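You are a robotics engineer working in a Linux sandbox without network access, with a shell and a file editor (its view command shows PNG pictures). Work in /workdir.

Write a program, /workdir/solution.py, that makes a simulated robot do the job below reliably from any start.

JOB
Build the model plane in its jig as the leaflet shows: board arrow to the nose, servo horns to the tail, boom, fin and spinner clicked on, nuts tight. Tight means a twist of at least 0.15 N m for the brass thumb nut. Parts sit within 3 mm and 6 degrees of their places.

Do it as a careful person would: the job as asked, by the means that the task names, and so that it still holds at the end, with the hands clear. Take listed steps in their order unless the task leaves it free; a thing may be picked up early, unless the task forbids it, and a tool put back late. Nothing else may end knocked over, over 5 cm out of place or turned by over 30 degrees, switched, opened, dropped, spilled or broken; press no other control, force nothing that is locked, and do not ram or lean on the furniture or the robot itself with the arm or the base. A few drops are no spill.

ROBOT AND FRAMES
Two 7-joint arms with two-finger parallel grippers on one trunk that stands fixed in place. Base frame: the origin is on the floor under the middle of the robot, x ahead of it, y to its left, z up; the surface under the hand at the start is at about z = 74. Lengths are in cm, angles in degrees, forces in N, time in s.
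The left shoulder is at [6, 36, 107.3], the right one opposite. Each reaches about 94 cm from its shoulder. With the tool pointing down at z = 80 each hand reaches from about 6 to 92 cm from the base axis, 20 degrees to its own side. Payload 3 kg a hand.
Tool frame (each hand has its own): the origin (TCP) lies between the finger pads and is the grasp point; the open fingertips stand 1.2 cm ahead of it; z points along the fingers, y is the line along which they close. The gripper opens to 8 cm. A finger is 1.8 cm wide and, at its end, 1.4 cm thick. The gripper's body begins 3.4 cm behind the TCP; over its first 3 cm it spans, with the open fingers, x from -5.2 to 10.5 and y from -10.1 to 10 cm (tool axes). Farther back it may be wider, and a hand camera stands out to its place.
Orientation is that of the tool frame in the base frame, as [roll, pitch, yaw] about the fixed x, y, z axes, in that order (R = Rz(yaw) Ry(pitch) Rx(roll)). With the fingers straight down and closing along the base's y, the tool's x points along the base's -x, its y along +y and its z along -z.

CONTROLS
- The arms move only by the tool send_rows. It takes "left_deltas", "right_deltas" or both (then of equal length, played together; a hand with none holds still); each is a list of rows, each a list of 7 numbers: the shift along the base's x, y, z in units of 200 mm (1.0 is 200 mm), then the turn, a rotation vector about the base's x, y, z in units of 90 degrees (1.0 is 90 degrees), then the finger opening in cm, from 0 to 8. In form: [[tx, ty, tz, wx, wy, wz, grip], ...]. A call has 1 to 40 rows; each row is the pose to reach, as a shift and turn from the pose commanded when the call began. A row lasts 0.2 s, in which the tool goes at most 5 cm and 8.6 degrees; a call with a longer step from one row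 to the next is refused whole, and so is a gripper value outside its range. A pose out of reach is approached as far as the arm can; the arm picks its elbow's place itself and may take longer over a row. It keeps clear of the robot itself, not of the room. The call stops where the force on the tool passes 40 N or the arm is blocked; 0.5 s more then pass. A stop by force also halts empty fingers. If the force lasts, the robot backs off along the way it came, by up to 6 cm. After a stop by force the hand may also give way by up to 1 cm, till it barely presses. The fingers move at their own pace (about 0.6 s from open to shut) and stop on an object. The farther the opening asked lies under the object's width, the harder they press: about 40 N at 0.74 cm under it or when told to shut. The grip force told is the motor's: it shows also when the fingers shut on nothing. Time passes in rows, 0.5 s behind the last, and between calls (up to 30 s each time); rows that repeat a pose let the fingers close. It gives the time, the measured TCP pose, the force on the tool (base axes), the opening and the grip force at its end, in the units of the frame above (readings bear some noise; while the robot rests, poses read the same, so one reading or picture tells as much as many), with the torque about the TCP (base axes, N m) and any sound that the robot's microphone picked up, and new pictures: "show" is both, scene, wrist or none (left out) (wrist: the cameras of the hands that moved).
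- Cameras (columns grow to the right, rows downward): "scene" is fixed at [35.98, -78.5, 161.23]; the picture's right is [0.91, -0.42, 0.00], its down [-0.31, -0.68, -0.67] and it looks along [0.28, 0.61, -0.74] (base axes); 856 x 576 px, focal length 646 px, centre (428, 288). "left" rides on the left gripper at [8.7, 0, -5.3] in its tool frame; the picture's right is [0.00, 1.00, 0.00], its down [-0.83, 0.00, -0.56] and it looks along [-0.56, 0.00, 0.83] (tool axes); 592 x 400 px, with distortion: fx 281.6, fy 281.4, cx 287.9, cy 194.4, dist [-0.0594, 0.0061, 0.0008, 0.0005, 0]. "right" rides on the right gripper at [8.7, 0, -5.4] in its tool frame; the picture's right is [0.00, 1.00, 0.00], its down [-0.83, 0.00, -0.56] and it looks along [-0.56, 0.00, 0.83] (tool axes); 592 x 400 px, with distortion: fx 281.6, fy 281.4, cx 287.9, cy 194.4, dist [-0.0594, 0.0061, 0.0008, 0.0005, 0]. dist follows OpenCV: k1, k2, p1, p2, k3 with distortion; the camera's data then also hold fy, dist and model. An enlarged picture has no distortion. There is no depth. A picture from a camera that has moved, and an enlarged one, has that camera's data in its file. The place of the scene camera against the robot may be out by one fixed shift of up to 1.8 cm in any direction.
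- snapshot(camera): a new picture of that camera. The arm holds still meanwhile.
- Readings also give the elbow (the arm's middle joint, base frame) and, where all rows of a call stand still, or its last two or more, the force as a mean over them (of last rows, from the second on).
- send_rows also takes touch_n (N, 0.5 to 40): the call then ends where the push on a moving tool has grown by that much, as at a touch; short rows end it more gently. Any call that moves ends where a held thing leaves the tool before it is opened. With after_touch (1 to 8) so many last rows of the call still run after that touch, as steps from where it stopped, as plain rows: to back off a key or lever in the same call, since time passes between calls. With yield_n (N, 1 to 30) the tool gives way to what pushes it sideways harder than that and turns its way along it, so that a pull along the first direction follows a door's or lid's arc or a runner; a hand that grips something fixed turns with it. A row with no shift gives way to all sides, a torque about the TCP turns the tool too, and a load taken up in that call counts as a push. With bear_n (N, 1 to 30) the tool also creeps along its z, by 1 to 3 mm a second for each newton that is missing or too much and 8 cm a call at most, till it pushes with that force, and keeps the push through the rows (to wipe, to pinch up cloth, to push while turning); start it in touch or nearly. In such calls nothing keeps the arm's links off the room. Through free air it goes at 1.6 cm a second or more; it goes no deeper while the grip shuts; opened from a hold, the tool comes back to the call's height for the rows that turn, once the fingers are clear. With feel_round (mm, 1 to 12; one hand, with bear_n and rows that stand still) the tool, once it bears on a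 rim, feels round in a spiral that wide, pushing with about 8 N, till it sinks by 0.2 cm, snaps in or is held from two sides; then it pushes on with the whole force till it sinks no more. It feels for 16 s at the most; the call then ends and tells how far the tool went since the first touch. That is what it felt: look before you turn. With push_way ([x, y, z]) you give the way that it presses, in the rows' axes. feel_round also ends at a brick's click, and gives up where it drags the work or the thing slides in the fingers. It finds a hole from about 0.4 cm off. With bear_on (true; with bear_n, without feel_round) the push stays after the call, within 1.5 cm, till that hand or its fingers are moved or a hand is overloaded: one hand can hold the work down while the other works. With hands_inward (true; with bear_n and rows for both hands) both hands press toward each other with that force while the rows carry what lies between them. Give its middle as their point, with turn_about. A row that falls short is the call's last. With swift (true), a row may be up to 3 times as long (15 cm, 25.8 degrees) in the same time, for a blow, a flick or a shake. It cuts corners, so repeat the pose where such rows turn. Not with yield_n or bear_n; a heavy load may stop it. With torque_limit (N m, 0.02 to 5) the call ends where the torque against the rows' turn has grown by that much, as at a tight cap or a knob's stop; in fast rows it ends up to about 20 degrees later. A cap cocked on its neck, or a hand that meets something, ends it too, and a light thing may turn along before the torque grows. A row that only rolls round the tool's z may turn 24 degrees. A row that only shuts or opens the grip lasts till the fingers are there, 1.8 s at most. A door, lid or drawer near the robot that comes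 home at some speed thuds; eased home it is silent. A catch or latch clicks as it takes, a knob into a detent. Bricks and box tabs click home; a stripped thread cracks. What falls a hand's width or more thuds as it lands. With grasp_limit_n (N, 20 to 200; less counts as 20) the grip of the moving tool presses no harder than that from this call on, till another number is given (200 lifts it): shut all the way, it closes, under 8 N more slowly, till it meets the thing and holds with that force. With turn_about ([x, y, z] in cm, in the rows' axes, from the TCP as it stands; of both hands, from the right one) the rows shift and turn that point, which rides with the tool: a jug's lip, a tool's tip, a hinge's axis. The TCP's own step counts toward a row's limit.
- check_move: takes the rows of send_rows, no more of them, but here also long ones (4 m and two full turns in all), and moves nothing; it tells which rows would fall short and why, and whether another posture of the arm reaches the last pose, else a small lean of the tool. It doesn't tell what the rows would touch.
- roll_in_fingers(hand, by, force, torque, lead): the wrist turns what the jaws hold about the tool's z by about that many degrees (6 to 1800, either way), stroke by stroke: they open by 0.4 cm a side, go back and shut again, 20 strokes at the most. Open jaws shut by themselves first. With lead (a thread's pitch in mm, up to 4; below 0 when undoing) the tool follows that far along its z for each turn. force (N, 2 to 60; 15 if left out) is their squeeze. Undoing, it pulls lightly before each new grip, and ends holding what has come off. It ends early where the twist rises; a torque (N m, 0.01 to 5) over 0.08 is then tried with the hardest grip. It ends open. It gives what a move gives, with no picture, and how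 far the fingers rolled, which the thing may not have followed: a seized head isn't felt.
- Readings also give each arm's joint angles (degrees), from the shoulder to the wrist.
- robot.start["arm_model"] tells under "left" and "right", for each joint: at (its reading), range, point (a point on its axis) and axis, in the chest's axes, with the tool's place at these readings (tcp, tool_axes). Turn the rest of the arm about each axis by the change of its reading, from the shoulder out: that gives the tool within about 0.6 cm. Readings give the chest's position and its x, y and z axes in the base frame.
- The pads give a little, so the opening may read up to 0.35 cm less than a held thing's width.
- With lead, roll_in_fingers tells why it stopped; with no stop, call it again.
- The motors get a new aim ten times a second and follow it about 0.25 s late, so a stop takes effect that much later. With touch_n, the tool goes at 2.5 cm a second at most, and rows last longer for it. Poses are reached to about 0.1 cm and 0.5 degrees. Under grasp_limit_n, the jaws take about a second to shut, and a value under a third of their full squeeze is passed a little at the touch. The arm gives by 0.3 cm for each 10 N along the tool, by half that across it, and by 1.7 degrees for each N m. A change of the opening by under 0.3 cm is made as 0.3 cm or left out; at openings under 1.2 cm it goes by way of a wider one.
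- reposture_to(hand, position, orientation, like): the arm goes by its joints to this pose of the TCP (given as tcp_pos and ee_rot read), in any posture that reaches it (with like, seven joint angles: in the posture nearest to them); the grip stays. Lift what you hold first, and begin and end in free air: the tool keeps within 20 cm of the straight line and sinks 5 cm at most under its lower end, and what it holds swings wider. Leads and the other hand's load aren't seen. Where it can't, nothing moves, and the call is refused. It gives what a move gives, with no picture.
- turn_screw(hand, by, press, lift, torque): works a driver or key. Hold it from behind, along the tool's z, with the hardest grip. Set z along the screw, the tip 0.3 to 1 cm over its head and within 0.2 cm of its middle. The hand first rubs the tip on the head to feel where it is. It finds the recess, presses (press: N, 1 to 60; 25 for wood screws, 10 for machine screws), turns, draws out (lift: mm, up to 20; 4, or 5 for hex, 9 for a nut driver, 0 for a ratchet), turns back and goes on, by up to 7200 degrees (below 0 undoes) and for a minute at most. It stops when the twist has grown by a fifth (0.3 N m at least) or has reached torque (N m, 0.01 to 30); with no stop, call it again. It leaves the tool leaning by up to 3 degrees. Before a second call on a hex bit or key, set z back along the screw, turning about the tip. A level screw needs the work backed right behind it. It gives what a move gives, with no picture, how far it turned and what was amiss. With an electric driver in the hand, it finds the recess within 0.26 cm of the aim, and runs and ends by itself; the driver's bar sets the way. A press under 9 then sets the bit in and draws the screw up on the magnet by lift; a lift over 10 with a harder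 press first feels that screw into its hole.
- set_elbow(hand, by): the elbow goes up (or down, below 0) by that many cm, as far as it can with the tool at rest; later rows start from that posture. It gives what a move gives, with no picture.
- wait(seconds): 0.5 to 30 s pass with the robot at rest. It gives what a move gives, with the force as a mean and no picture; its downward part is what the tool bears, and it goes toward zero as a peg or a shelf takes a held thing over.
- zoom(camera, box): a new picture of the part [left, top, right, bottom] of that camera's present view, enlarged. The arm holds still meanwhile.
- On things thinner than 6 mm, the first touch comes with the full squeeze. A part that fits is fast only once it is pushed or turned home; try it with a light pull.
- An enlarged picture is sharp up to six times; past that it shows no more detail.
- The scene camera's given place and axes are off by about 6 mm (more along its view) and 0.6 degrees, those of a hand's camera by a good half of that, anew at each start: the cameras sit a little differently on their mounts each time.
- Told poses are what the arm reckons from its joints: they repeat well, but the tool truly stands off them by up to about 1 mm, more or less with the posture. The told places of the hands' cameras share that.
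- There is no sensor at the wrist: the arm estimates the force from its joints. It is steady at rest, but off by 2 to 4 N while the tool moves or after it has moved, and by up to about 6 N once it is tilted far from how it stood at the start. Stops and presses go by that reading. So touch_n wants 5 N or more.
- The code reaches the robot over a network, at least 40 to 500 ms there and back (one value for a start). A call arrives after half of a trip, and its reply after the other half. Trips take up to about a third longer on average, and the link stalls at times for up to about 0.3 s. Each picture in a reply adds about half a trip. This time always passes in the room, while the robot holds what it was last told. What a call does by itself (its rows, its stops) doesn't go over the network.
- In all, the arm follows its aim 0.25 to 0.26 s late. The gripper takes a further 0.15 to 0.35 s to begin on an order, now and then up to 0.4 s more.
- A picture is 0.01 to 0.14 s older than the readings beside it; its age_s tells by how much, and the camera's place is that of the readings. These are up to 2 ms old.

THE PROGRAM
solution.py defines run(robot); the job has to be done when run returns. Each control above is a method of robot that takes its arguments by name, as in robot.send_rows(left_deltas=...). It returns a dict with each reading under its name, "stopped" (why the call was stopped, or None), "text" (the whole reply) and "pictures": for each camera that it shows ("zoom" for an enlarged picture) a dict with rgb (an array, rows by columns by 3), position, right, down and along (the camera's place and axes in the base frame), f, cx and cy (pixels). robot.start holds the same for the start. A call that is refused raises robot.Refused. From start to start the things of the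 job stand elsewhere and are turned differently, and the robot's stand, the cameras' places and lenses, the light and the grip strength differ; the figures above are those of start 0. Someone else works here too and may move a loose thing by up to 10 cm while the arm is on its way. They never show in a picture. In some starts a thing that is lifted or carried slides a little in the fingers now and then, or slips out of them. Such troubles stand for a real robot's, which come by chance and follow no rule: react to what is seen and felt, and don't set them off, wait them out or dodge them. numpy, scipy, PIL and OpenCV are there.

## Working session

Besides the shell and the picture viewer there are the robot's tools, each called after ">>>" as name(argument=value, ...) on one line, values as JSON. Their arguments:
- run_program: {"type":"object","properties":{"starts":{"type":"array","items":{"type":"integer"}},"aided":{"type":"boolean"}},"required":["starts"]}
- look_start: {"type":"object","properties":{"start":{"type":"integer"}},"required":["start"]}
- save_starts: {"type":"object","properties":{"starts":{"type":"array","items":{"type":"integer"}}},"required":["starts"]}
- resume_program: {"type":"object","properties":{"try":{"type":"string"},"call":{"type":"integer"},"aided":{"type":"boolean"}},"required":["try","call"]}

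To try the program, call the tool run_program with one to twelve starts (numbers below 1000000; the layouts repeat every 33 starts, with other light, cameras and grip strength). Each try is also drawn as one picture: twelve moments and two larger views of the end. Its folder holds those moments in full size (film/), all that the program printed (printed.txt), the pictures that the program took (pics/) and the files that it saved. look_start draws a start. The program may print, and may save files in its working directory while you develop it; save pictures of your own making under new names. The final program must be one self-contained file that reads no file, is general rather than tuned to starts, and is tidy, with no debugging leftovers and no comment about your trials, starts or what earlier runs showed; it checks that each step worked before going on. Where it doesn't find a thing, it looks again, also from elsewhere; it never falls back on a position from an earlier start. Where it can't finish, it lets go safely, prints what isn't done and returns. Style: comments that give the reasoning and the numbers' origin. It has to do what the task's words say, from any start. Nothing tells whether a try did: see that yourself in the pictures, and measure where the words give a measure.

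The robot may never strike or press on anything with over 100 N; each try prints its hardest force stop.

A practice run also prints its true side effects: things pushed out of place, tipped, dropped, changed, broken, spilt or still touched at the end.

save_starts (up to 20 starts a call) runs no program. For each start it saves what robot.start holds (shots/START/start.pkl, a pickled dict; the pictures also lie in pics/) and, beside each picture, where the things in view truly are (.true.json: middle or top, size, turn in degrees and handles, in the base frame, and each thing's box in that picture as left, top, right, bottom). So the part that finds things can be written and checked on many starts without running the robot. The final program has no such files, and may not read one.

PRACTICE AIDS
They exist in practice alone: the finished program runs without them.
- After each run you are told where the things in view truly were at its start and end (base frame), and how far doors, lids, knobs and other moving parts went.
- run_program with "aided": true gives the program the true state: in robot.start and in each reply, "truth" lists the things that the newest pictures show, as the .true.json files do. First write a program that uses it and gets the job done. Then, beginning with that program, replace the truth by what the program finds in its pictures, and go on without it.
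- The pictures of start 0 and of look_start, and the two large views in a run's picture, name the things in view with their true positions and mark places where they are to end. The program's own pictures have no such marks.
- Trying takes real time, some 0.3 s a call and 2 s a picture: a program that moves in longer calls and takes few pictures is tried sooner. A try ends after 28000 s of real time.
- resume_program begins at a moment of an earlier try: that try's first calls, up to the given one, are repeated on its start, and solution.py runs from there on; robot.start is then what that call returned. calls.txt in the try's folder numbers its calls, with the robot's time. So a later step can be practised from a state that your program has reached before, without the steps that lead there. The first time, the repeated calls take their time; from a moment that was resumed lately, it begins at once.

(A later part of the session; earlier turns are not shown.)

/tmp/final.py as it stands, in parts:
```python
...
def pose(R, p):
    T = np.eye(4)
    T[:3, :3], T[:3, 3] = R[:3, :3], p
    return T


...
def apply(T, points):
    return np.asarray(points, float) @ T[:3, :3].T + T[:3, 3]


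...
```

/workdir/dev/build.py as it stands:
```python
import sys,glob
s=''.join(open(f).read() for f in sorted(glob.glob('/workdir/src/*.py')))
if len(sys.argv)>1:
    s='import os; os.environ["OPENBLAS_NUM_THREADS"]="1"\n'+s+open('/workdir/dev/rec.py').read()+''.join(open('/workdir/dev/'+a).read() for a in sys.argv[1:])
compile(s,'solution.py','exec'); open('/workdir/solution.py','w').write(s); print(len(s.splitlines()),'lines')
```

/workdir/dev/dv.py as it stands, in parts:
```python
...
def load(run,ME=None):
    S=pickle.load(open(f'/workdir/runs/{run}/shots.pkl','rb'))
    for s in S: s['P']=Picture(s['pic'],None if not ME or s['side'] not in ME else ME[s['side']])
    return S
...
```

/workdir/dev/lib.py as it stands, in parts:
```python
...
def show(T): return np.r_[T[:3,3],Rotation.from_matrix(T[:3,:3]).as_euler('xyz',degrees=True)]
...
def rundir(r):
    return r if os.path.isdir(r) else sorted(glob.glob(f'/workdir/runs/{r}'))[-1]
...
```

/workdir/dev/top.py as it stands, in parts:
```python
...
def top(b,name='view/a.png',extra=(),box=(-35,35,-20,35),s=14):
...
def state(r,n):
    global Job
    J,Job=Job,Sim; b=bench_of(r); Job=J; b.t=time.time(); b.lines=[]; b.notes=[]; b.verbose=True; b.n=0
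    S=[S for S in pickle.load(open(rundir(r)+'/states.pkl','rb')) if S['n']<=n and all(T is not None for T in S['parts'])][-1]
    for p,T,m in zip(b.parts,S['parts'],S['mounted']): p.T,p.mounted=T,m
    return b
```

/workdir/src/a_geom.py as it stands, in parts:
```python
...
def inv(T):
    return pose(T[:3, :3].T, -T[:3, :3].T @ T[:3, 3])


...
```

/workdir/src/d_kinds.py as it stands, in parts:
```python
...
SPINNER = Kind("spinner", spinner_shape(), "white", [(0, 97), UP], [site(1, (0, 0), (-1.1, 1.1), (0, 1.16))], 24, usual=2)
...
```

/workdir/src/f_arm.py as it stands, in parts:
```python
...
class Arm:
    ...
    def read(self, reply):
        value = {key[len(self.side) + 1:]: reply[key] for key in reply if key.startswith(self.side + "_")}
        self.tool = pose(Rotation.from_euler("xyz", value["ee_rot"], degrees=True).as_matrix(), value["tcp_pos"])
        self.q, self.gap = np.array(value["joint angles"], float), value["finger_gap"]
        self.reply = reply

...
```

```bash
cd /workdir && cat src/f_arm.py && cat dev/top.py && cat dev/resume.py && cat dev/lg2.sh dev/c1.py dev/sims.sh
```

```text
# ----------------------------------------------------------------------------------------------
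# Keeping clear of things, and moving an arm.
# ----------------------------------------------------------------------------------------------

class Trouble(Exception):
    """A step went wrong and may be tried again; the message says what was seen or felt."""


class Refusal(Trouble):
    """The robot refused a call, and nothing moved."""


class Failure(Exception):
    """The job can't go on."""


class Obstacles:
    """Things to keep clear of, as (shape, pose) pairs, in a room whose table and walls go with the plane's frame."""

    # The wall behind the tail stands 65 cm or more from the tray's middle, the one behind the leaflet 45 cm.
    WALLS = np.array([(1, 0, 0, 64.5), (0, -1, 0, 44)], float)

    def __init__(self, plane, things, far=2.5):
        self.plane, self.things, self.far = plane, things, far
        self.points = np.vstack([apply(T, shape.cloud) for shape, T in things]).astype(np.float32)
        self.walls = self.WALLS @ inv(plane)

    def beside(self, shape, T):
        """These obstacles and one more."""
        return Obstacles(self.plane, [*self.things, (shape, T)], self.far)

    def around(self, point, radius):
        """Leaves out, for speed, what lies farther from that point."""
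        self.points = self.points[np.linalg.norm(self.points - point, axis=1) < radius]
        return self

    @cached_property
    def tree(self):
        return cKDTree(self.points)

    def walled(self, points, radii=0):
        """The gap of these balls to the walls and the table."""
        walls = (points @ self.walls[:, :3].T + self.walls[:, 3]).min(1)
        return (np.minimum(walls, points[:, 2] - self.plane[2, 3]) - radii).min()

    def _local(self, T, low, high):
        local = (self.points - T[:3, 3].astype(np.float32)) @ T[:3, :3].astype(np.float32)
        for k in range(3):
            local = local[(local[:, k] > low[k] - self.far) & (local[:, k] < high[k] + self.far)]
        return local

    def gap(self, shape, T):
        """The gap between a shape and the things, up to `far`."""
        local = self._local(T, shape.middle - shape.size / 2, shape.middle + shape.size / 2)
        return -shape.depth(local).max(initial=-self.far)

    def hand_gaps(self, T, opening):
        """The gaps of the fingers to things, and of the gripper's body to things, table and walls."""
        local = self._local(T, (-5.2, -10.3, -17), (10.75, 10.3, 1.2))
        near = local[(np.abs(local[:, 0]) < 1 + self.far) & (local[:, 2] > -3.4 - self.far)]
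        near[:, 1] = np.abs(near[:, 1]) - opening / 2
        tips = -FINGER.depth(near[near[:, 1] < 2.6 + self.far]).max(initial=-self.far)
        body = -PALM.depth(local[local[:, 2] < -3.4 + self.far]).max(initial=-self.far)
        return tips, min(body, self.walled(apply(T, PALM.points)))

    def arm_gap(self, arm, q):
        """The gap of an arm in this posture to the room and the things; to the other, parked arm 4 cm more are kept."""
        (centres, radii), other = arm.chain.balls(q), arm.neighbour
        apart = np.linalg.norm(centres[:, None] - other[0], axis=2) - radii[:, None] - other[1] - 4
        things = self.tree.query(centres[2:], distance_upper_bound=12)[0] - radii[2:]
        return min(apart.min(), things.min(), self.walled(centres, radii + 1))


class Arm:
    """One arm with its gripper and camera.  `aim` and `opening` are what was last commanded, `tool` and `gap` what
    was last read.  While the jaws are shut on something, `grasp` is the gap that they should keep."""

    def __init__(self, robot, side):
        self.robot, self.side = robot, side
        self.chain, self.camera = Chain(robot.start, side), Camera()
        self.read(robot.start)
        self.aim, self.opening, self.grasp, self.clicked = self.tool, 8.0, None, False
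        lens = robot.start["pictures"][side]
        self.lens = Picture(lens, self.camera)
        self.mount = inv(self.tool) @ self.lens.told
        # It waits high up by its own shoulder, where the other arm never needs to go.
        self.parking = (shift(33, 35, 112) if side == "left" else shift(30, -50, 112)) @ DOWN
        self.parked, self.neighbour = self.chain.posture(self.parking)[0], None

    @property
    def is_parked(self):
        return np.linalg.norm((self.aim - self.parking)[:3, 3]) < 1

    @property
    def holds(self):
        return self.grasp is not None and self.gap > self.opening + 0.09

    def parked_balls(self):
        """Balls round the parked arm with its gripper, shoulder and foot: the other arm's `neighbour`."""
        (centres, radii), shoulder = self.chain.balls(self.parked), self.chain.shoulder
        more = apply(self.parking, (2, 0, -6)), (shoulder + centres[0]) / 2, shoulder, shoulder - 14 * Z, shoulder - 28 * Z
        return np.vstack([centres, *more]), np.r_[radii, 11, 10, 11, 10, 12]

    def read(self, reply):
        value = {key[len(self.side) + 1:]: reply[key] for key in reply if key.startswith(self.side + "_")}
        self.tool = pose(Rotation.from_euler("xyz", value["ee_rot"], degrees=True).as_matrix(), value["tcp_pos"])
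        self.q, self.gap = np.array(value["joint angles"], float), value["finger_gap"]
        self.reply = reply

    def call(self, control, **arguments):
        try:
            reply = getattr(self.robot, control)(**arguments)
        except self.robot.Refused as refusal:
            raise Refusal(f"the {self.side} arm refused {control}: {refusal}")
        if self.side + "_tcp_pos" in reply:
            self.read(reply)
        self.clicked |= any(sound in str(reply.get("heard")) for sound in ("snap", "click"))
        return reply

    def watch_grasp(self):
        """The robot tells when a part leaves the jaws, but not when they catch it again by a thinner section."""
        told = "left the tool" in (self.reply["stopped"] or "")
        if self.grasp is not None and (told or abs(self.gap - self.grasp) > 0.25):
            # The jaws take a second to shut on whatever is still between them.
            self.call("wait", seconds=1)
            self.grasp = self.gap
            raise Trouble("it has slid in the fingers" if self.holds else "it has slipped out of the fingers")

    def rows(self, poses, opening=None, **options):
        """Goes through the poses; returns why it was stopped, if it was."""
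        if opening is not None:
            self.opening, self.grasp = float(np.clip(opening, 0, 8)), None
        deltas = [[*((T - self.aim)[:3, 3] / 20), *(rotvec(T @ inv(self.aim)) / (np.pi / 2)), self.opening] for T in poses]
        reply = self.call("send_rows", **{self.side + "_deltas": np.array(deltas).tolist()}, **options)
        self.aim = self.tool if reply["stopped"] else poses[-1]
        self.watch_grasp()
        return reply["stopped"]

    def line(self, T, step=3.0, start=None):
        """Poses from the aim to T, at most `step` cm and twice as many degrees apart."""
        start = self.aim if start is None else start
        count = int(np.clip(np.ceil(max(np.linalg.norm((T - start)[:3, 3]), angle_between(T, start) / 2) / step), 1, 30))
        return [blend(start, T, (k + 1) / count) for k in range(count)]

    def go(self, T, step=1.5, **options):
        """Goes straight to T, where nothing should be in the way."""
        if np.abs(T - self.aim).max() > 1e-4 and self.rows(self.line(T, step), **options):
            raise Trouble(self.reply["stopped"])

    def feel(self, T, newtons=6.0, step=0.2):
        """Goes slowly toward T till it touches something; returns how far it still is from there."""
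        start, way = self.aim, (T - self.aim)[:3, 3]
        if self.rows(self.line(T, step), touch_n=newtons):
            self.aim = blend(start, T, (self.tool - start)[:3, 3] @ way / (way @ way + 1e-9))
        return (T - self.tool)[:3, 3]

    def bear(self, way, newtons, **options):
        """Pushes that way with this force, going along as far as things give."""
        if not self.rows([self.aim] * 3, bear_n=newtons, push_way=way.tolist(), **options):
            # Arm and trunk give by some 0.45 mm a newton, so the pose commanded is left that much deeper.
            self.aim = shift(*0.045 * newtons * way) @ self.tool

    def back_off(self, cm):
        """Draws the hand back along its fingers.  Whatever it pressed on, it then rests at the pose commanded."""
        stopped = self.rows(self.line(self.tool @ shift(0, 0, -cm), 0.6, self.tool))
        self.aim = self.tool
        if stopped:
            raise Trouble(stopped)

    def jaws(self, opening):
        if abs(opening - self.opening) > 0.01:
            self.rows([self.aim], opening)

    def shut(self, newtons, opening=0.0):
        self.rows([self.aim] * 2, opening, grasp_limit_n=newtons)
        self.grasp = self.gap

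    def swing_to(self, q, T, depth=0):
        """Goes by its joints to the posture q of the pose T, in two halves where the robot refuses the whole."""
        try:
            reply = self.call("reposture_to", hand=self.side, position=T[:3, 3].tolist(), like=q.tolist(),
                              orientation=Rotation.from_matrix(T[:3, :3]).as_euler("xyz", degrees=True).tolist())
        except Refusal:
            if depth > 1:
                raise
            half = (self.q + q) / 2
            self.swing_to(half, self.chain.forward(half), depth + 1)
            return self.swing_to(q, T, depth + 1)
        self.aim = self.tool if reply["stopped"] else T
        self.watch_grasp()
        if reply["stopped"]:
            raise Trouble(reply["stopped"])

    def camera_pose(self, T):
        return T @ self.mount @ self.camera.error

    def picture(self, middle=None, radius=0.0):
        """A picture: the whole view, or enlarged round a ball.  Past six times, it would show no more detail."""
        if middle is None:
            data = self.call("snapshot", camera=self.side)["pictures"][self.side]
        else:
            size, local = np.array([self.lens.width, self.lens.height]), apply(inv(self.camera_pose(self.tool)), middle)
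            span = size * np.clip(2 * radius * self.lens.f / max(local[2], 3) / size[1], 1 / 6, 1)
            corner = np.clip(self.lens.pixels(local) - span / 2, 0, size - span)
            box = np.r_[np.floor(corner), np.minimum(np.ceil(corner + span), size)].astype(int).tolist()
            data = self.call("zoom", camera=self.side, box=box)["pictures"]["zoom"]
        return Picture(data, self.camera, fingers(self.tool, self.gap))
import sys; sys.argv=['x']; exec(open('/workdir/dev/g2.py').read())
def top(b,name='view/a.png',extra=(),box=(-35,35,-20,35),s=14):
    im=np.full(((box[3]-box[2])*s,(box[1]-box[0])*s,3),255,np.uint8)
    P=np.vstack([apply(inv(b.plane)@T,sh.cloud) for sh,T in b.things()+list(extra)])
    P=P[np.argsort(P[:,2])]
    u,v=((P[:,0]-box[0])*s).astype(int),((box[3]-P[:,1])*s).astype(int); c=cv2.applyColorMap(np.uint8(np.clip(P[:,2]*18,0,255))[None],cv2.COLORMAP_JET)[0]
    k=(u>=0)&(v>=0)&(u<im.shape[1]-1)&(v<im.shape[0]-1)
    for i,j in ((0,0),(0,1),(1,0),(1,1)): im[v[k]+i,u[k]+j]=c[k]
    for x in range(box[0],box[1],5): cv2.putText(im,str(x),((x-box[0])*s,12),0,.4,(0,0,0)); cv2.line(im,((x-box[0])*s,0),((x-box[0])*s,2000),(200,200,200))
    for y in range(box[2],box[3],5): cv2.putText(im,str(y),(0,(box[3]-y)*s),0,.4,(0,0,0)); cv2.line(im,(0,(box[3]-y)*s),(2000,(box[3]-y)*s),(200,200,200))
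    cv2.imwrite(name,im)
def state(r,n):
    global Job
    J,Job=Job,Sim; b=bench_of(r); Job=J; b.t=time.time(); b.lines=[]; b.notes=[]; b.verbose=True; b.n=0
    S=[S for S in pickle.load(open(rundir(r)+'/states.pkl','rb')) if S['n']<=n and all(T is not None for T in S['parts'])][-1]
    for p,T,m in zip(b.parts,S['parts'],S['mounted']): p.T,p.mounted=T,m
    return b
"usage: resume.py run [call [code]]: lists the checkpoints, or builds solution.py to go on from one"
import sys,pickle,glob,base64,zlib,subprocess,numpy as np,cv2
d=sorted(glob.glob(f'/workdir/runs/{sys.argv[1]}*'))[-1]; states=pickle.load(open(d+'/states.pkl','rb'))
if len(sys.argv)<3: print(d,sorted({(S['n'],sum(S['mounted'])) for S in states})); sys.exit()
S=[S for S in states if S['n']==int(sys.argv[2])][-1]; start=pickle.load(open(d+'/log.pkl','rb'))[1]
start['pictures']={k:{**v,'rgb':cv2.imencode('.png',np.zeros_like(cv2.imdecode(np.frombuffer(v['rgb'],np.uint8),1)))[1].tobytes()} for k,v in start['pictures'].items()}
blob=base64.b64encode(zlib.compress(pickle.dumps((start,S)))).decode()
code=open('/workdir/dev/'+sys.argv[3]).read() if len(sys.argv)>3 else 'def go_on(b): b.build(); b.finish()\n'
open('/workdir/dev/s5.py','w').write(code+f'\nBLOB="{blob}"\n@guarded\ndef run(robot):\n    go_on(resumed(robot,BLOB))\n')
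subprocess.run([sys.executable,'/workdir/dev/build.py','s5.py'])
#!/bin/bash
# compact log: run [from [to]]
awk -v a=${2:-0} -v b=${3:-99999} '$1>=a && $1<=b' runs/$1*/log.txt | grep -E "DROP|aloft|TROUBLE|FAILED|blocked| (mount|move|push|drag|wipe) |  seat" | sed -E 's/ +/ /g; s/([0-9]\.[0-9]{2})[0-9]+/\1/g; s/; the commanded.*//' | cut -c1-${W:-130}
"calls of a run between two numbers"
exec(open('/workdir/dev/lib.py').read())
L=[e for e in readlog(sys.argv[1]) if e[0]=='call']
for n in range(int(sys.argv[2]),int(sys.argv[3])+1):
    _,name,kw,o=L[n-1]
    s=kw.get('camera') or kw.get('hand') or ('left' if 'left_deltas' in kw else 'right')
    if 'left_tcp_pos' not in o: print(n,name,s); continue
    d=kw.get(s+'_deltas'); extra={k:(np.round(v,2).tolist()) for k,v in kw.items() if k not in (s+'_deltas','hand','like','position','orientation')}
    print(n,name,s[0],'t%.1f'%o['t'],(f"{len(d)}r {np.array(d[-1][:3])*20} g{d[-1][6]:.1f}" if d else ''),extra,'->',np.array(o[s+'_tcp_pos']),np.array(o[s+'_ee_rot']),'F',np.array(o[s+'_contact_force']),'gap',o[s+'_finger_gap'],(o['stopped'] or '')[:70],o.get('heard') or '')
#!/bin/bash
cd /workdir; printf "%s\n" "$@" | xargs -P2 -I{} python -c "
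import sys; sys.argv=['x']; exec(open('/workdir/dev/g2.py').read()); sim('{}')" 2>&1 | grep --line-buffered -v "^ \|^The plane\|^Traceback" | stdbuf -oL cut -c1-400
```

```bash
cd /workdir && python dev/resume.py 047_start179; awk '$1>=760 && $1<=830' runs/047_start179/log.txt | cut -c1-260; python dev/c1.py 047_start179 805 822 | cut -c1-260
```

```text
/workdir/runs/047_start179 [(30, 0), (48, 0), (69, np.int64(1)), (89, np.int64(2)), (110, np.int64(3)), (121, np.int64(3)), (143, np.int64(3)), (166, np.int64(4)), (187, np.int64(5)), (208, np.int64(6)), (231, np.int64(7)), (254, np.int64(8)), (276, np.int64(9)), (295, np.int64(9)), (314, np.int64(9)), (319, np.int64(9)), (330, np.int64(9)), (335, np.int64(9)), (355, np.int64(9)), (378, np.int64(9)), (402, np.int64(10)), (426, np.int64(11)), (451, np.int64(11)), (467, np.int64(12)), (490, np.int64(13)), (514, np.int64(14)), (537, np.int64(15)), (560, np.int64(16)), (571, np.int64(16)), (592, np.int64(16)), (609, np.int64(16)), (614, np.int64(16)), (628, np.int64(16)), (652, np.int64(17)), (673, np.int64(18)), (679, np.int64(18)), (695, np.int64(18)), (710, np.int64(18)), (734, np.int64(18)), (748, np.int64(18)), (770, np.int64(18)), (792, np.int64(18)), (829, np.int64(18)), (857, np.int64(18)), (885, np.int64(18)), (912, np.int64(18)), (939, np.int64(18)), (967, np.int64(18)), (1015, np.int64(18))]
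761   aloft propeller 0.69 0.67/1236 [ 17.49  -7.24   0.01   1.71  -3.99 126.99] None 0.06508186442863959
761 propeller mount r c2.8 w1.5+1.2/0.7 -20>+70 h[-0.19  0.    1.62]
765   sight 0.55/629 [-0.24 -0.17  0.13] [ 0.16 -0.25 -0.11]
769   sight 0.39/557 [ 0.    0.02 -0.04] [ 0.19 -0.3  -0.02]
769   TROUBLE it isn't where it was
775 propeller          merit 0.47 0.87/0.63 [ 54.74 -16.11  73.97   0.    -0.16  37.43]
777 propeller          merit 0.65 0.84/0.64 [ 54.75 -16.11  73.95   0.    -0.29  37.08]
783   aloft propeller 0.69 0.75/1214 [ 17.5   -7.25  -0.02  -1.04   3.73 -52.96] None 0.014891049274201595
783 propeller mount r c2.8 w1.5+1.2/0.7 -20>+70 h[0.19 0.   1.62]
787   sight 0.54/630 [-0.23 -0.14  0.1 ] [ 0.14 -0.23 -0.14]
791   sight 0.41/543 [ 0.26  0.19 -0.02] [ 0.12 -0.3  -0.08]
791   TROUBLE it isn't where it was
797 propeller          merit 0.48 0.87/0.62 [  54.74  -16.11   73.99   -0.01    0.17 -142.59]
799 propeller          merit 0.65 0.83/0.63 [  54.73  -16.11   73.95    0.      0.29 -142.9 ]
805   aloft propeller 0.69 0.77/1216 [ 17.48  -7.24  -0.02  -0.77   3.7  -52.94] None 0.015591125682823892
805 propeller mount r c3.9 w1.5+1.2/0.7 +40>-50 h[0.22 0.   1.73]
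810   sight 0.77/471 [-0.09 -0.05 -0.04] [ 0.1  -0.04  0.05]
814   sight 0.64/517 [ 0.03 -0.01  0.07] [ 0.08 -0.1   0.06]
815   shut gap 1.37 of 1.50 44.3
822   hold 0.86 0.88/489 [0.02 0.   0.2 ] [-0.91 -6.49  0.53] [0.13 0.   0.15] [-0.96 -8.15  0.48]
822   base 0.16/62 [-0.    0.08  0.05] [ 0.4  -0.09 -1.42] [0.07 1.07 0.14]
824   in left -0.01 of 2.13 [ 1.   0.9 -0.9]  False
825   press 8 [ 62.05 -15.8   83.22] [ 1.36  0.8  -0.59] 
829   base 0.20/575 [ 0.02 -0.11 -0.11] [-0.67  0.27  1.38] [0.04 0.5  0.05]
829   seat 0.18/485 [ 0.01 -0.23  2.32] [ 0.32 -0.2   4.55]
829   TROUBLE it doesn't show in its place
805 zoom right
806 reposture_to r t1607.1  {} -> [ 51.26 -18.74  86.14] [179.7 -40.1  37.2] F [0.6 1.5 0. ] gap 7.99  
807 reposture_to r t1608.3  {} -> [ 51.27 -18.7   80.82] [-179.7  -40.    36.9] F [0.2 1.8 0.1] gap 7.99  
808 send_rows r t1609.8 1r [0. 0. 0.] g2.7 {} -> [ 51.28 -18.7   80.79] [-179.7  -39.9   36.9] F [0.2 1.7 0.2] gap 2.68  
809 zoom right
810 snapshot right
811 send_rows r t1611.4 3r [ 1.71  1.29 -2.68] g2.7 {} -> [ 52.89 -17.49  78.11] [-179.7  -39.9   36.8] F [-0.7  0.2 -0.3] gap 2.68  
812 send_rows r t1613.5 8r [ 1.54  1.17 -2.3 ] g2.7 {'touch_n': 8} -> [ 54.57 -16.31  75.83] [-179.7  -39.9   36.9] F [0.1 0.8 0.2] gap 2.68  
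813 zoom right
814 snapshot right
815 send_rows r t1615.1 2r [0. 0. 0.] g0.0 {'grasp_limit_n': 200} -> [ 54.56 -16.3   75.83] [-179.7  -39.9   36.9] F [0.3 0.7 0.1] gap 1.37  
816 send_rows r t1617.8 9r [ 0.05 -0.02 12.92] g0.0 {} -> [ 54.55 -16.31  88.75] [-179.8  -39.5   36.9] F [ 0.1  1.8 -5.5] gap 1.37  
817 reposture_to r t1618.7  {} -> [ 54.52 -16.29  90.06] [180.  -40.2  37.2] F [ 0.   2.6 -6. ] gap 1.37  
818 reposture_to r t1622.5  {} -> [ 61.96 -15.59  92.71] [130.8   2.1 153.6] F [ 0.1  2.6 -1.2] gap 1.37  
819 reposture_to r t1625.5  {} -> [ 61.99 -19.87  93.57] [179.5  50.1 -90.7] F [0.5 2.6 0.4] gap 1.37  
820 send_rows r t1627.6 7r [  0.    0.  -10.5] g0.0 {} -> [ 62.05 -19.96  83.05] [-180.    49.9  -89.9] F [1.  1.5 0. ] gap 1.37  
821 zoom right
822 snapshot right
```

```bash
cd /workdir && python dev/resume.py 047_start203; awk '$1>=290' runs/047_start203/log.txt | cut -c1-300; python dev/c1.py 047_start203 316 356 | cut -c1-260
```

```text
/workdir/runs/047_start203 [(30, 0), (51, np.int64(1)), (74, np.int64(2)), (94, np.int64(3)), (115, np.int64(4)), (137, np.int64(5)), (159, np.int64(6)), (181, np.int64(7)), (204, np.int64(8)), (226, np.int64(9)), (243, np.int64(9)), (248, np.int64(9)), (260, np.int64(9)), (265, np.int64(9)), (279, np.int64(9)), (302, np.int64(9)), (315, np.int64(9)), (320, np.int64(9)), (334, np.int64(9)), (350, np.int64(9))]
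292   sight 0.73/426 [-0.02 -0.03  0.04] [-0.02  0.07  0.11]
293   shut gap 2.72 of 2.80 29.0
298   hold 0.65 0.65/358 [-0.01  0.08 -0.04] [-0.34  0.63 -0.23] [-0.    0.08 -0.05] [-0.35  0.61 -0.27]
300   down 0.05531965264439997
302   pushes [(np.float64(8.2), np.float64(0.55)), (np.float64(8.0), np.float64(0.58)), (np.float64(7.8), np.float64(0.59)), (np.float64(7.8), np.float64(0.58)), (np.float64(7.5), np.float64(0.52))]
302 propeller push l c1.3 [ 0 -1  0] [167.3   6.8   8.9  -0.7   8.8   0.2  -0.1]
309   sight 0.81/830 [ 0.06 -0.06 -0.03] [ 0.02  0.02 -0.21]
312   pushed None [-0.8 -1.4 -1.6]
320 propeller          merit 0.62 0.89/0.65 [81.26 12.4  73.9   0.   -0.02 12.77]
320   pushes [(np.float64(-6.2), np.float64(-0.54)), (np.float64(-10.4), np.float64(-0.78)), (np.float64(-12.2), np.float64(-1.08)), (np.float64(-12.3), np.float64(-1.11)), (np.float64(-13.6), np.float64(-1.39))]
320   pushes [(np.float64(2.7), np.float64(0.12)), (np.float64(2.7), np.float64(0.06)), (np.float64(1.9), np.float64(0.05)), (np.float64(1.2), np.float64(0.11)), (np.float64(1.0), np.float64(-0.12))]
320   pushes [(np.float64(6.6), np.float64(0.37)), (np.float64(6.2), np.float64(0.3)), (np.float64(5.9), np.float64(0.24)), (np.float64(5.1), np.float64(0.2)), (np.float64(3.0), np.float64(0.11))]
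320 spinner wipe r c0.8 [1 0 0] [ -4.3  23.4  17.3   0.8   2.7 -43.8]
325   sight 0.93/142 [ 0.02  0.01 -0.02] [-1.71 -0.81 -0.09]
329   bears [ 73.48 -11.96  77.27] [2.54 0.3  4.36]
330   pushed None [-0.5 -0.9  0.5]
339 spinner            merit 0.33 0.94/0.64 0.89/0.45 0.91/0.44 0.94/0.43 0.94/0.43 0.94/0.50 0.94/0.49 0.94/0.37 0.94/0.39 0.94/0.39 0.94/0.31 0.94/0.64 0.94/0.64 0.94/0.64 0.94/0.57 [ 74.    -9.    75.12   0.    88.95 -84.35]
339   pushes [(np.float64(-2.1), np.float64(-0.24)), (np.float64(-7.0), np.float64(-0.67)), (np.float64(-10.6), np.float64(-0.98)), (np.float64(-11.2), np.float64(-1.02)), (np.float64(-11.6), np.float64(-0.97))]
339   pushes [(np.float64(1.6), np.float64(0.06)), (np.float64(0.9), np.float64(-0.11)), (np.float64(0.6), np.float64(-0.16)), (np.float64(0.1), np.float64(-0.18)), (np.float64(-0.5), np.float64(-0.27))]
339   pushes [(np.float64(6.9), np.float64(0.4)), (np.float64(6.9), np.float64(0.31)), (np.float64(6.3), np.float64(0.29)), (np.float64(5.8), np.float64(0.23)), (np.float64(4.2), np.float64(0.26))]
339 spinner wipe r c1.1 [1 0 0] [ -5.8  21.7  24.5  -4.    2.6 -47.2]
342   sight 0.95/202 [ 0.07 -0.07 -0.02] [-4.03 -1.29 -0.72]
346   bears [74.45 -6.17 79.61] [ 0.91 -1.63  3.13]
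347   pushed None [ 0.8 -1.1  1. ]
355 spinner            merit 0.26 0.93/0.58 0.89/0.41 0.91/0.42 0.93/0.36 0.93/0.34 0.93/0.39 0.93/0.42 0.93/0.40 0.93/0.32 0.93/0.42 0.93/0.29 0.93/0.61 0.93/0.58 0.93/0.61 0.93/0.32 [ 73.01  -9.23  75.17 180.    85.12  96.77]
355   pushes [(np.float64(-11.7), np.float64(-0.98)), (np.float64(-13.1), np.float64(-1.22)), (np.float64(-13.9), np.float64(-1.16)), (np.float64(-14.4), np.float64(-1.27)), (np.float64(-14.5), np.float64(-1.47))]
355   pushes [(np.float64(-4.0), np.float64(-0.41)), (np.float64(-4.1), np.float64(-0.46)), (np.float64(-4.2), np.float64(-0.47)), (np.float64(-4.5), np.float64(-0.45)), (np.float64(-4.8), np.float64(-0.48))]
355   pushes [(np.float64(-1.3), np.float64(-0.18)), (np.float64(-1.4), np.float64(-0.34)), (np.float64(-1.5), np.float64(-0.46)), (np.float64(-2.7), np.float64(-0.32)), (np.float64(-2.9), np.float64(-0.38))]
355   pushes [(np.float64(-11.9), np.float64(-1.0)), (np.float64(-12.6), np.float64(-1.16)), (np.float64(-12.6), np.float64(-1.2)), (np.float64(-13.6), np.float64(-1.26)), (np.float64(-13.8), np.float64(-1.17))]
355   pushes [(np.float64(1.0), np.float64(-0.17)), (np.float64(-0.7), np.float64(-0.21)), (np.float64(-0.8), np.float64(-0.28)), (np.float64(-0.9), np.float64(-0.12)), (np.float64(-1.0), np.float64(-0.13))]
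355   pushes [(np.float64(-4.3), np.float64(-0.46)), (np.float64(-4.8), np.float64(-0.46)), (np.float64(-4.8), np.float64(-0.49)), (np.float64(-5.0), np.float64(-0.52)), (np.float64(-5.0), np.float64(-0.46))]
316 send_rows l t576.8 1r [0. 0. 0.] g8.0 {} -> [ 33.05  35.04 112.01] [ 179.9    0.2 -180. ] F [-0.9 -0.9  0.3] gap 7.99  
317 reposture_to l t580.6  {} -> [76.   15.63 95.88] [-179.9   -8.3  163.4] F [-0.6  0.  -0.8] gap 7.99  
318 snapshot left
319 reposture_to l t583.5  {} -> [79.65 10.1  95.28] [-180.   -12.9 -116.2] F [-0.6  0.4 -1.1] gap 7.99  
320 snapshot left
321 reposture_to l t617.5  {} -> [ 33.03  35.   112.03] [-180.     0.1  179.8] F [ 0.6 -0.4 -0.3] gap 7.99  
322 reposture_to r t621.8  {} -> [ 75.79 -13.86  85.22] [ 161.4  -22.2 -176.9] F [ 0.  -3.7  0.3] gap 3.53  
323 send_rows r t622.6 1r [ 0.   0.  -1.3] g3.5 {} -> [ 75.82 -13.91  83.91] [ 161.4  -22.1 -176.9] F [ 0.  -2.4 -0.2] gap 3.53  
324 send_rows r t623.8 1r [0. 0. 0.] g1.5 {} -> [ 75.82 -13.91  83.87] [ 161.4  -22.1 -176.9] F [ 0.  -2.3 -0.6] gap 1.51  
325 zoom right
326 send_rows r t625.2 3r [-1.3   1.07 -3.05] g1.5 {} -> [ 74.5  -12.87  80.83] [ 161.4  -22.2 -176.9] F [ 1.5 -2.3  1. ] gap 1.51  
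327 send_rows r t627.4 8r [-1.13  0.91 -2.63] g1.5 {'touch_n': 8} -> [ 73.39 -11.94  78.24] [ 161.4  -22.1 -176.9] F [ 1.1 -1.6 -0.1] gap 1.51  
328 send_rows r t629.3 5r [ 0.  0. -1.] g1.5 {'touch_n': 6.0} -> [ 73.37 -11.97  77.31] [ 161.4  -22.1 -176.9] F [2.6 0.3 2.9] gap 1.51 stopped in row 5 (right hand): the force on the tool changed by as muc 
329 send_rows r t630.5 3r [0. 0. 0.] g1.5 {'bear_n': 5, 'push_way': [-0.0, -0.0, -1.0]} -> [ 73.48 -11.96  77.27] [ 161.3  -22.  -176.9] F [2.  1.1 5.1] gap 1.53  
330 send_rows r t632.1 5r [ 1.91 -1.84  0.  ] g1.5 {'touch_n': 12} -> [ 75.3  -13.84  77.1 ] [ 161.4  -22.1 -176.9] F [-0.5 -0.9  0.5] gap 1.51  
331 send_rows r t633.1 2r [0.  0.  0.7] g1.5 {} -> [ 75.28 -13.82  77.84] [ 161.4  -22.1 -176.9] F [ 0.5 -0.9 -1.6] gap 1.51  
332 send_rows r t634.9 6r [ 1.1  -1.    2.95] g1.5 {} -> [ 76.36 -14.79  80.74] [ 161.4  -22.2 -176.9] F [ 0.  -0.5 -1.6] gap 1.51  
333 send_rows r t636.2 2r [0.  0.  2.1] g1.5 {} -> [ 76.38 -14.8   82.88] [ 161.4  -22.1 -176.9] F [ 0.7 -3.  -1.9] gap 1.51  
334 reposture_to r t640.5  {} -> [ 29.98 -50.03 112.  ] [ 179.9    0.  -180. ] F [-0.4 -1.3  1.5] gap 1.51  
335 send_rows r t642.1 1r [0. 0. 0.] g8.0 {} -> [ 29.99 -50.02 112.  ] [ 179.9    0.  -180. ] F [-0.3 -1.3  1.4] gap 7.99  
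336 reposture_to r t645.8  {} -> [ 72.03 -13.73  94.7 ] [-179.9  -12.7 -161.2] F [ 0.4 -3.2  0.2] gap 7.99  
337 snapshot right
338 reposture_to r t648.5  {} -> [ 76.16 -16.52  94.82] [-179.8  -12.9  -81. ] F [-0.3 -1.   0.6] gap 7.99  
339 snapshot right
340 reposture_to r t681.4  {} -> [76.41 -8.78 86.07] [ 153.9  -19.7 -176.7] F [ 1.4 -1.9 -0.4] gap 7.99  
341 send_rows r t682.2 1r [0. 0. 0.] g7.9 {} -> [76.4  -8.8  86.06] [ 153.9  -19.6 -176.6] F [ 1.3 -1.8 -0.5] gap 7.99  
342 zoom right
343 send_rows r t683.6 3r [-1.08  1.41 -2.86] g7.9 {} -> [75.28 -7.32 83.23] [ 153.8  -19.7 -176.6] F [ 0.6 -3.6  0.7] gap 7.99  
344 send_rows r t685.8 8r [-0.98  1.26 -2.54] g7.9 {'touch_n': 8} -> [74.33 -6.12 80.73] [ 153.9  -19.6 -176.6] F [ 1.5 -0.2 -0.2] gap 7.99  
345 send_rows r t687.4 5r [ 0.  0. -1.] g7.9 {'touch_n': 6.0} -> [74.4  -6.14 79.66] [ 153.9  -19.6 -176.6] F [ 1.3 -1.4  1.3] gap 7.99  
346 send_rows r t688.6 3r [0. 0. 0.] g7.9 {'bear_n': 5, 'push_way': [-0.0, -0.0, -1.0]} -> [74.45 -6.17 79.61] [ 154.2  -19.5 -176.7] F [ 0.8 -1.7  3.8] gap 7.97  
347 send_rows r t690.3 5r [ 1.76 -1.9   0.  ] g7.9 {'touch_n': 12} -> [76.09 -8.   79.39] [ 153.9  -19.6 -176.6] F [ 0.8 -1.1  1. ] gap 7.99  
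348 send_rows r t691.3 2r [0.  0.  0.7] g7.9 {} -> [76.1  -8.01 80.09] [ 153.9  -19.7 -176.6] F [ 0.  -0.1  0.3] gap 7.99  
349 send_rows r t693.1 6r [ 0.95 -1.3   2.75] g7.9 {} -> [77.06 -9.31 82.81] [ 153.6  -19.9 -176.6] F [ 0.3 -1.1  0.3] gap 7.99  
350 reposture_to r t697.7  {} -> [ 29.97 -50.05 111.99] [-179.9    0.   179.8] F [ 0.8 -1.2  2.5] gap 7.99  
351 send_rows r t698.5 1r [0. 0. 0.] g8.0 {} -> [ 30.   -50.03 112.01] [-179.9   -0.1  179.8] F [ 1.3 -1.4  2.6] gap 7.99  
352 reposture_to r t702.1  {} -> [ 72.24 -13.42  94.71] [-180.   -12.7 -161. ] F [-0.7 -2.5  1.1] gap 7.99  
353 snapshot right
354 reposture_to r t704.9  {} -> [ 76.4  -16.23  94.78] [179.8 -12.7 -80.7] F [-1.3 -1.5  0.9] gap 7.99  
355 snapshot right
356 reposture_to r t738.6  {} -> [ 30.07 -49.99 111.99] [-180.    -0.1  179.9] F [ 1.5 -1.3  2.4] gap 7.99  
```

```bash
cd /workdir && cat > dev/t203.py <<'E'
exec(open('/workdir/dev/top.py').read())
S=pickle.load(open(rundir('047_start203')+'/states.pkl','rb'))
b=state('047_start203',320)
sp=[p for p in b.parts if p.kind is SPINNER][0]
print(show(b.plane)); print(show(inv(b.plane)@sp.T), apply(inv(b.plane)@sp.T,sp.shape.middle))
ex=[]
for (x,y,z,r,p,yw) in ((74,-9,75.12,0,88.95,-84.35),(73.01,-9.23,75.17,180,85.12,96.77)):
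    T=pose(Rotation.from_euler('xyz',(r,p,yw),degrees=True).as_matrix(),(x,y,z))
    print(apply(inv(b.plane)@T,sp.shape.middle), (inv(b.plane)@T)[:3,2])
    ex.append((sp.shape,T))
print((inv(b.plane)@sp.T)[:3,2])
top(b,extra=ex[1:],box=(-10,25,-10,25),s=28)
E
python dev/t203.py; cat src/b_kit.py | sed -n 1,167p
```

```text
[ 67.07  -3.58  74.07   0.    -0.   -90.04]
[   5.84    6.54    1.27 -180.     81.   -171.83] [7.25 6.74 1.04]
[6.85 7.08 1.08] [0.99 0.1  0.02]
[7.07 6.11 0.98] [ 0.99  0.12 -0.09]
[ 0.98  0.14 -0.16]


# ----------------------------------------------------------------------------------------------
# The kit.  All sizes were measured by fitting these shapes to enlarged pictures from several sides.
# The plane's frame has its origin on the table under the tray's middle, x to the nose, y to port.
# A part's own axes are the plane's when it is mounted; motor, propeller and spinner have z along the shaft.
# ----------------------------------------------------------------------------------------------

SIDES = (-1, 1)
FLOOR, PAD_TOP, SHAFT_Z = 6.85, 7.325, 8.75


def peg(x, y, r, z0, z1, paint="white"):
    return lathe(x, y, [(z0, r), (z1 - 0.15, r), (z1, r - 0.1)], paint, 16)


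def disc(z0, z1, r, chamfer, paint):
    return lathe(0, 0, [(z0, r - chamfer), (z0 + chamfer, r), (z1 - chamfer, r), (z1, r - chamfer)], paint)


def pocket(x, y, a, b, top):
    """Four walls with a lead-in, round an opening of half sizes a and b."""
    walls = []
    for k in range(4):
        near, wide = (a, b + 0.27) if k % 2 == 0 else (b, a)
        section = ((near, FLOOR), (near + 0.27, FLOOR), (near + 0.27, top), (near + 0.12, top), (near, top - 0.19))
        walls.append(Solid(apply(shift(x, y) @ turn(Z, 90 * k), [(u, v, z) for v in (-wide, wide) for u, z in section]),
                           "white"))
    return walls


def fuselage_shape():
    solids = [box(-12.9, 12.9, -4.4, 4.4, 6.58, FLOOR, "white", traced=False),
              box(-17.4, -13, -1.2, 1.2, 6.58, PAD_TOP, "white"),
              box(13, 16, -2.3, 2.3, 6.58, FLOOR, "white"),
              box(14.83, 15.76, -0.69, 0.69, FLOOR, 7.32, "white"),
              box(12.7, 13, -2.0, 2.0, 9.13, 9.95, "white"),
              *pocket(-10.4, 0, 1.15, 2.05, 7.45), *pocket(9.2, 0, 3.15, 1.55, 7.65)]
    for s in SIDES:
        solids += [box(-13, 13, s * 4.22, s * 4.5, 6.58, 9.13, "white"),
                   box(s * 12.72, s * 13, -4.22, 4.22, 6.58, 9.13, "white"),
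                   box(0.31, 5.5, s * 4.5, s * 6.5, 6.58, PAD_TOP, "white"),
                   box(12.7, 13.96, s * 2.0, s * 2.3, FLOOR, 9.95, "white"),
                   box(13.58, 13.96, s * 1.49, s * 2.0, FLOOR, 9.95, "white"),
                   peg(1.8, s * 1.8, 0.2, FLOOR, 9.255), peg(-1.8, s * 1.8, 0.2, FLOOR, 9.255),
                   peg(1.6, s * 5.5, 0.3, PAD_TOP, 9.3), peg(4.0, s * 5.5, 0.29, PAD_TOP, 12.16),
                   peg(-15.21 + s, 0, 0.3, PAD_TOP, 8.95), *pocket(-5.8, s * 1.7, 1.45, 0.71, 7.85)]
    return Shape(solids, step=0.12)


def jig_shape():
    solids = [box(-30, 14, -3, 3, 0, 0.75, "wood"), box(-0.8, 2.2, -14.6, 14.6, 0, 0.74, "wood"),
              box(-29.4, -28.2, -1.6, 1.6, 0.75, 7.3, "wood"), box(-16, -14.8, -1.2, 1.2, 0.75, 6.58, "wood")]
    for s in SIDES:
        solids += [box(-0.8, 2.2, s * 13.4, s * 14.6, 0.74, 7.3, "wood"),
                   box(s * 11.6, s * 12.8, -5.2, 5.2, 0.75, 6.58, "wood")]
        for t in SIDES:
            solids += [box(s * 11.6, s * 12.8, t * 4.5, t * 5.2, 6.58, 7.66, "wood"),
                       box(s * 12.8, s * 13.6, t * 2.8, t * 4.2, 5.2, 7.66, "wood")]
    return Shape(solids, step=0.2)


def through(places, top, r):
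    """Both mouths of holes that go right through."""
    return [hole(x, y, z, r, up=up) for x, y in places for z, up in ((top, 1), (0, -1))]


def sheet(root, tip, z0, z1, frame=None, edging=0.78):
    """A cardboard panel and its black leading edge, from (trailing x, leading x, span) at root and tip."""
    (t0, l0, y0), (t1, l1, y1) = root, tip
    along = unit([l1 - l0, y1 - y0])
    inward = edging * np.sign(y1 - y0) * np.array([-along[1], along[0]])
    strip = [(l0, y0), (l1, y1), tuple(np.array([l1, y1]) + inward), (l0 - edging / abs(along[1]), y0)]
    marks = [mark(strip, z, "black", frame, up) for z, up in ((z1, 1), (z0, -1))]
    return slab([(t0, y0), (l0, y0), (l1, y1), (t1, y1)], z0, z1, "card", frame), marks


def wing_shape(s, paint):
    panel, marks = sheet((-6.2, 2.65, s * 0.9), (-5.68, -0.87, s * 13.55), 0, 0.3, edging=0.92)
    tip = [(-5.77, s * 11.22), (-1.17, s * 11.22), (-1.93, s * 13.55), (-5.68, s * 13.55)]
    return Shape([box(-2.4, 2.4, -0.9, 0.9, 0, 3.0, "grey"), panel],
                 marks + [mark(tip, 0.3, paint)] + through([(-1.2, 0), (1.2, 0)], 3.0, 0.34), step=0.12)


def tailplane_shape():
    (a, marks_a), (b, marks_b) = (sheet((-2.61, 2.66, s * 0.8), (-2.61, 0.27, s * 7.61), 0, 0.3) for s in SIDES)
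    return Shape([box(-2.2, 2.2, -0.8, 0.8, 0, 1.2, "grey"), a, b],
                 marks_a + marks_b + through([(-1.2, 0), (1.2, 0)], 1.2, 0.3), step=0.1)


def fin_shape():
    panel, marks = sheet((-2.2, 2.22, 1.4), (-3.0, -0.76, 8.0), -0.15, 0.15, turn(X, 90))
    return Shape([box(-2.2, 2.2, -0.9, 0.9, 0, 1.4, "grey"), panel],
                 marks + [hole(s * 1.2, 0, 0, 0.3, up=-1) for s in SIDES])


def boom_shape():
    return Shape([box(-2, 2, -1, 1, 0, 2, "orange"), box(-11.42, -2, -0.7, 0.7, 0, 1.4, "orange"),
                  box(-15.8, -11.42, -1, 1, 0, 1.4, "orange")]
                 + [peg(-13.6 + 1.2 * s, 0, 0.25, 1.4, 3.8, "orange") for s in SIDES],
                 through([(-1, 0), (1, 0)], 2, 0.34), step=0.1)


def board_shape():
    arrow = [(-0.18, -0.3), (0.92, -0.3), (0.92, -0.9), (2.32, 0), (0.92, 0.9), (0.92, 0.3), (-0.18, 0.3)]
    return Shape([box(-2.5, 2.5, -2.5, 2.5, 0, 0.16, "mint"), box(-1.7, -0.5, -0.6, 0.6, 0.16, 0.28, "black")]
                 + [box(-1.1, 1.1, s * 2.0, s * 2.5, 0.16, 1.1, "black") for s in SIDES],
                 [mark(arrow, 0.16, "red")] + through([(1.8 * s, 1.8 * t) for s in SIDES for t in SIDES], 0.16, 0.255))


def servo_shape():
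    return Shape([box(-1.4, 1.4, -0.65, 0.65, 0, 2.6, "slate"), box(-1.95, 1.95, -0.64, 0.64, 1.85, 2.05, "slate"),
                  lathe(-0.7, 0, [(2.6, 0.62), (3.0, 0.62)], "slate"), lathe(0.1, 0, [(2.6, 0.3), (2.9, 0.3)], "slate"),
                  lathe(-0.7, 0, [(3.0, 0.45), (3.58, 0.45)], "white"), box(-2.48, -0.7, -0.28, 0.28, 3.36, 3.55, "white")],
                 [mark(rectangle(-1, 1, 0.6, 1.5), s * 0.65, "white", turn(X, 90), s) for s in SIDES], step=0.06)


def motor_shape():
    return Shape([box(-1.9, 1.9, -1.9, 1.9, 0, 0.4, "black"), lathe(0, 0, [(0.4, 1.4), (2.82, 1.4), (3.0, 1.2)], "red"),
                  lathe(0, 0, [(3.0, 0.6), (3.35, 0.6)], "steel"), peg(0, 0, 0.25, 3.35, 5.48, "steel")])


def propeller_shape():
    # Stations along a blade: radius, half chord, and how far the twist lifts one edge.
    stations = [(0.65, 0.4, 0.18), (1.6, 0.6, 0.27), (2.8, 0.82, 0.34), (4.0, 0.85, 0.29), (5.3, 0.74, 0.21),
                (6.5, 0.55, 0.13), (7.1, 0.39, 0.07), (7.58, 0.1, 0.02)]
    solids = [lathe(0, 0, [(0, 0.75), (1, 0.75)], "black")]
    for s in SIDES:
        solids += [Solid([(s * x, s * e * w, 0.52 + e * lift + t) for x, w, lift in pair for e in SIDES
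                          for t in (-0.03, 0.03)], "yellow" if pair[0][0] > 6 else "black")
                   for pair in zip(stations, stations[1:])]
    return Shape(solids, through([(0, 0)], 1, 0.29))


def spinner_shape():
    profile = [(0, 1.1), (1.16, 1.1), (1.7, 1.01), (2.2, 0.8), (2.6, 0.52), (2.8, 0.28), (2.88, 0.05)]
    return Shape([lathe(0, 0, profile, "white")], [hole(0, 0, 0, 0.29, up=-1)], step=0.05)


def nut_shape():
    return Shape([disc(0.35, 1.3, 1.2, 0.05, "brass"), lathe(0, 0, [(0, 0.7), (0.35, 0.7)], "brass")],
                 through([(0, 0)], 1.3, 0.387), step=0.05)


def spacer_shape():
    return Shape([disc(0, 1.3, 0.6, 0.05, "blue")], through([(0, 0)], 1.3, 0.286), step=0.04)


def battery_shape():
    return Shape([box(-3.1, 3.1, -1.5, 1.5, 0, 2.2, "yellow", 0.25)],
                 [mark(rectangle(-2.22, 2.22, -1.11, 1.11), 2.2, "label")])


def receiver_shape():
    return Shape([box(-1.1, 1.1, -2, 2, 0, 1.8, "purple", 0.15)])


def bridge_shape():
    return Shape([box(-1.3, 1.3, -6.7, 6.7, 0, 0.79, "orange")], through([(0, -5.5), (0, 5.5)], 0.79, 0.36))


FUSELAGE, JIG = fuselage_shape(), jig_shape()
SIDEWAYS = turn(Z, 90) @ turn(X, 90)
# The leaflet is an A3 sheet that leans back by 32 degrees on a stand; its origin is the middle of its foot.
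LEAFLET = Shape([slab([(0, 0), (15.74, 25.19), (18.5, 0)], -21, 21, "white", SIDEWAYS)], step=0.3)
# What may stand on the next bench, which begins 55 cm ahead of the tray's middle.
NEXT_BENCH = Shape([box(58, 80, -40, 45, 0, 7, "blue"), box(58, 80, 15, 45, 7, 28, "blue")], step=1.0)
```

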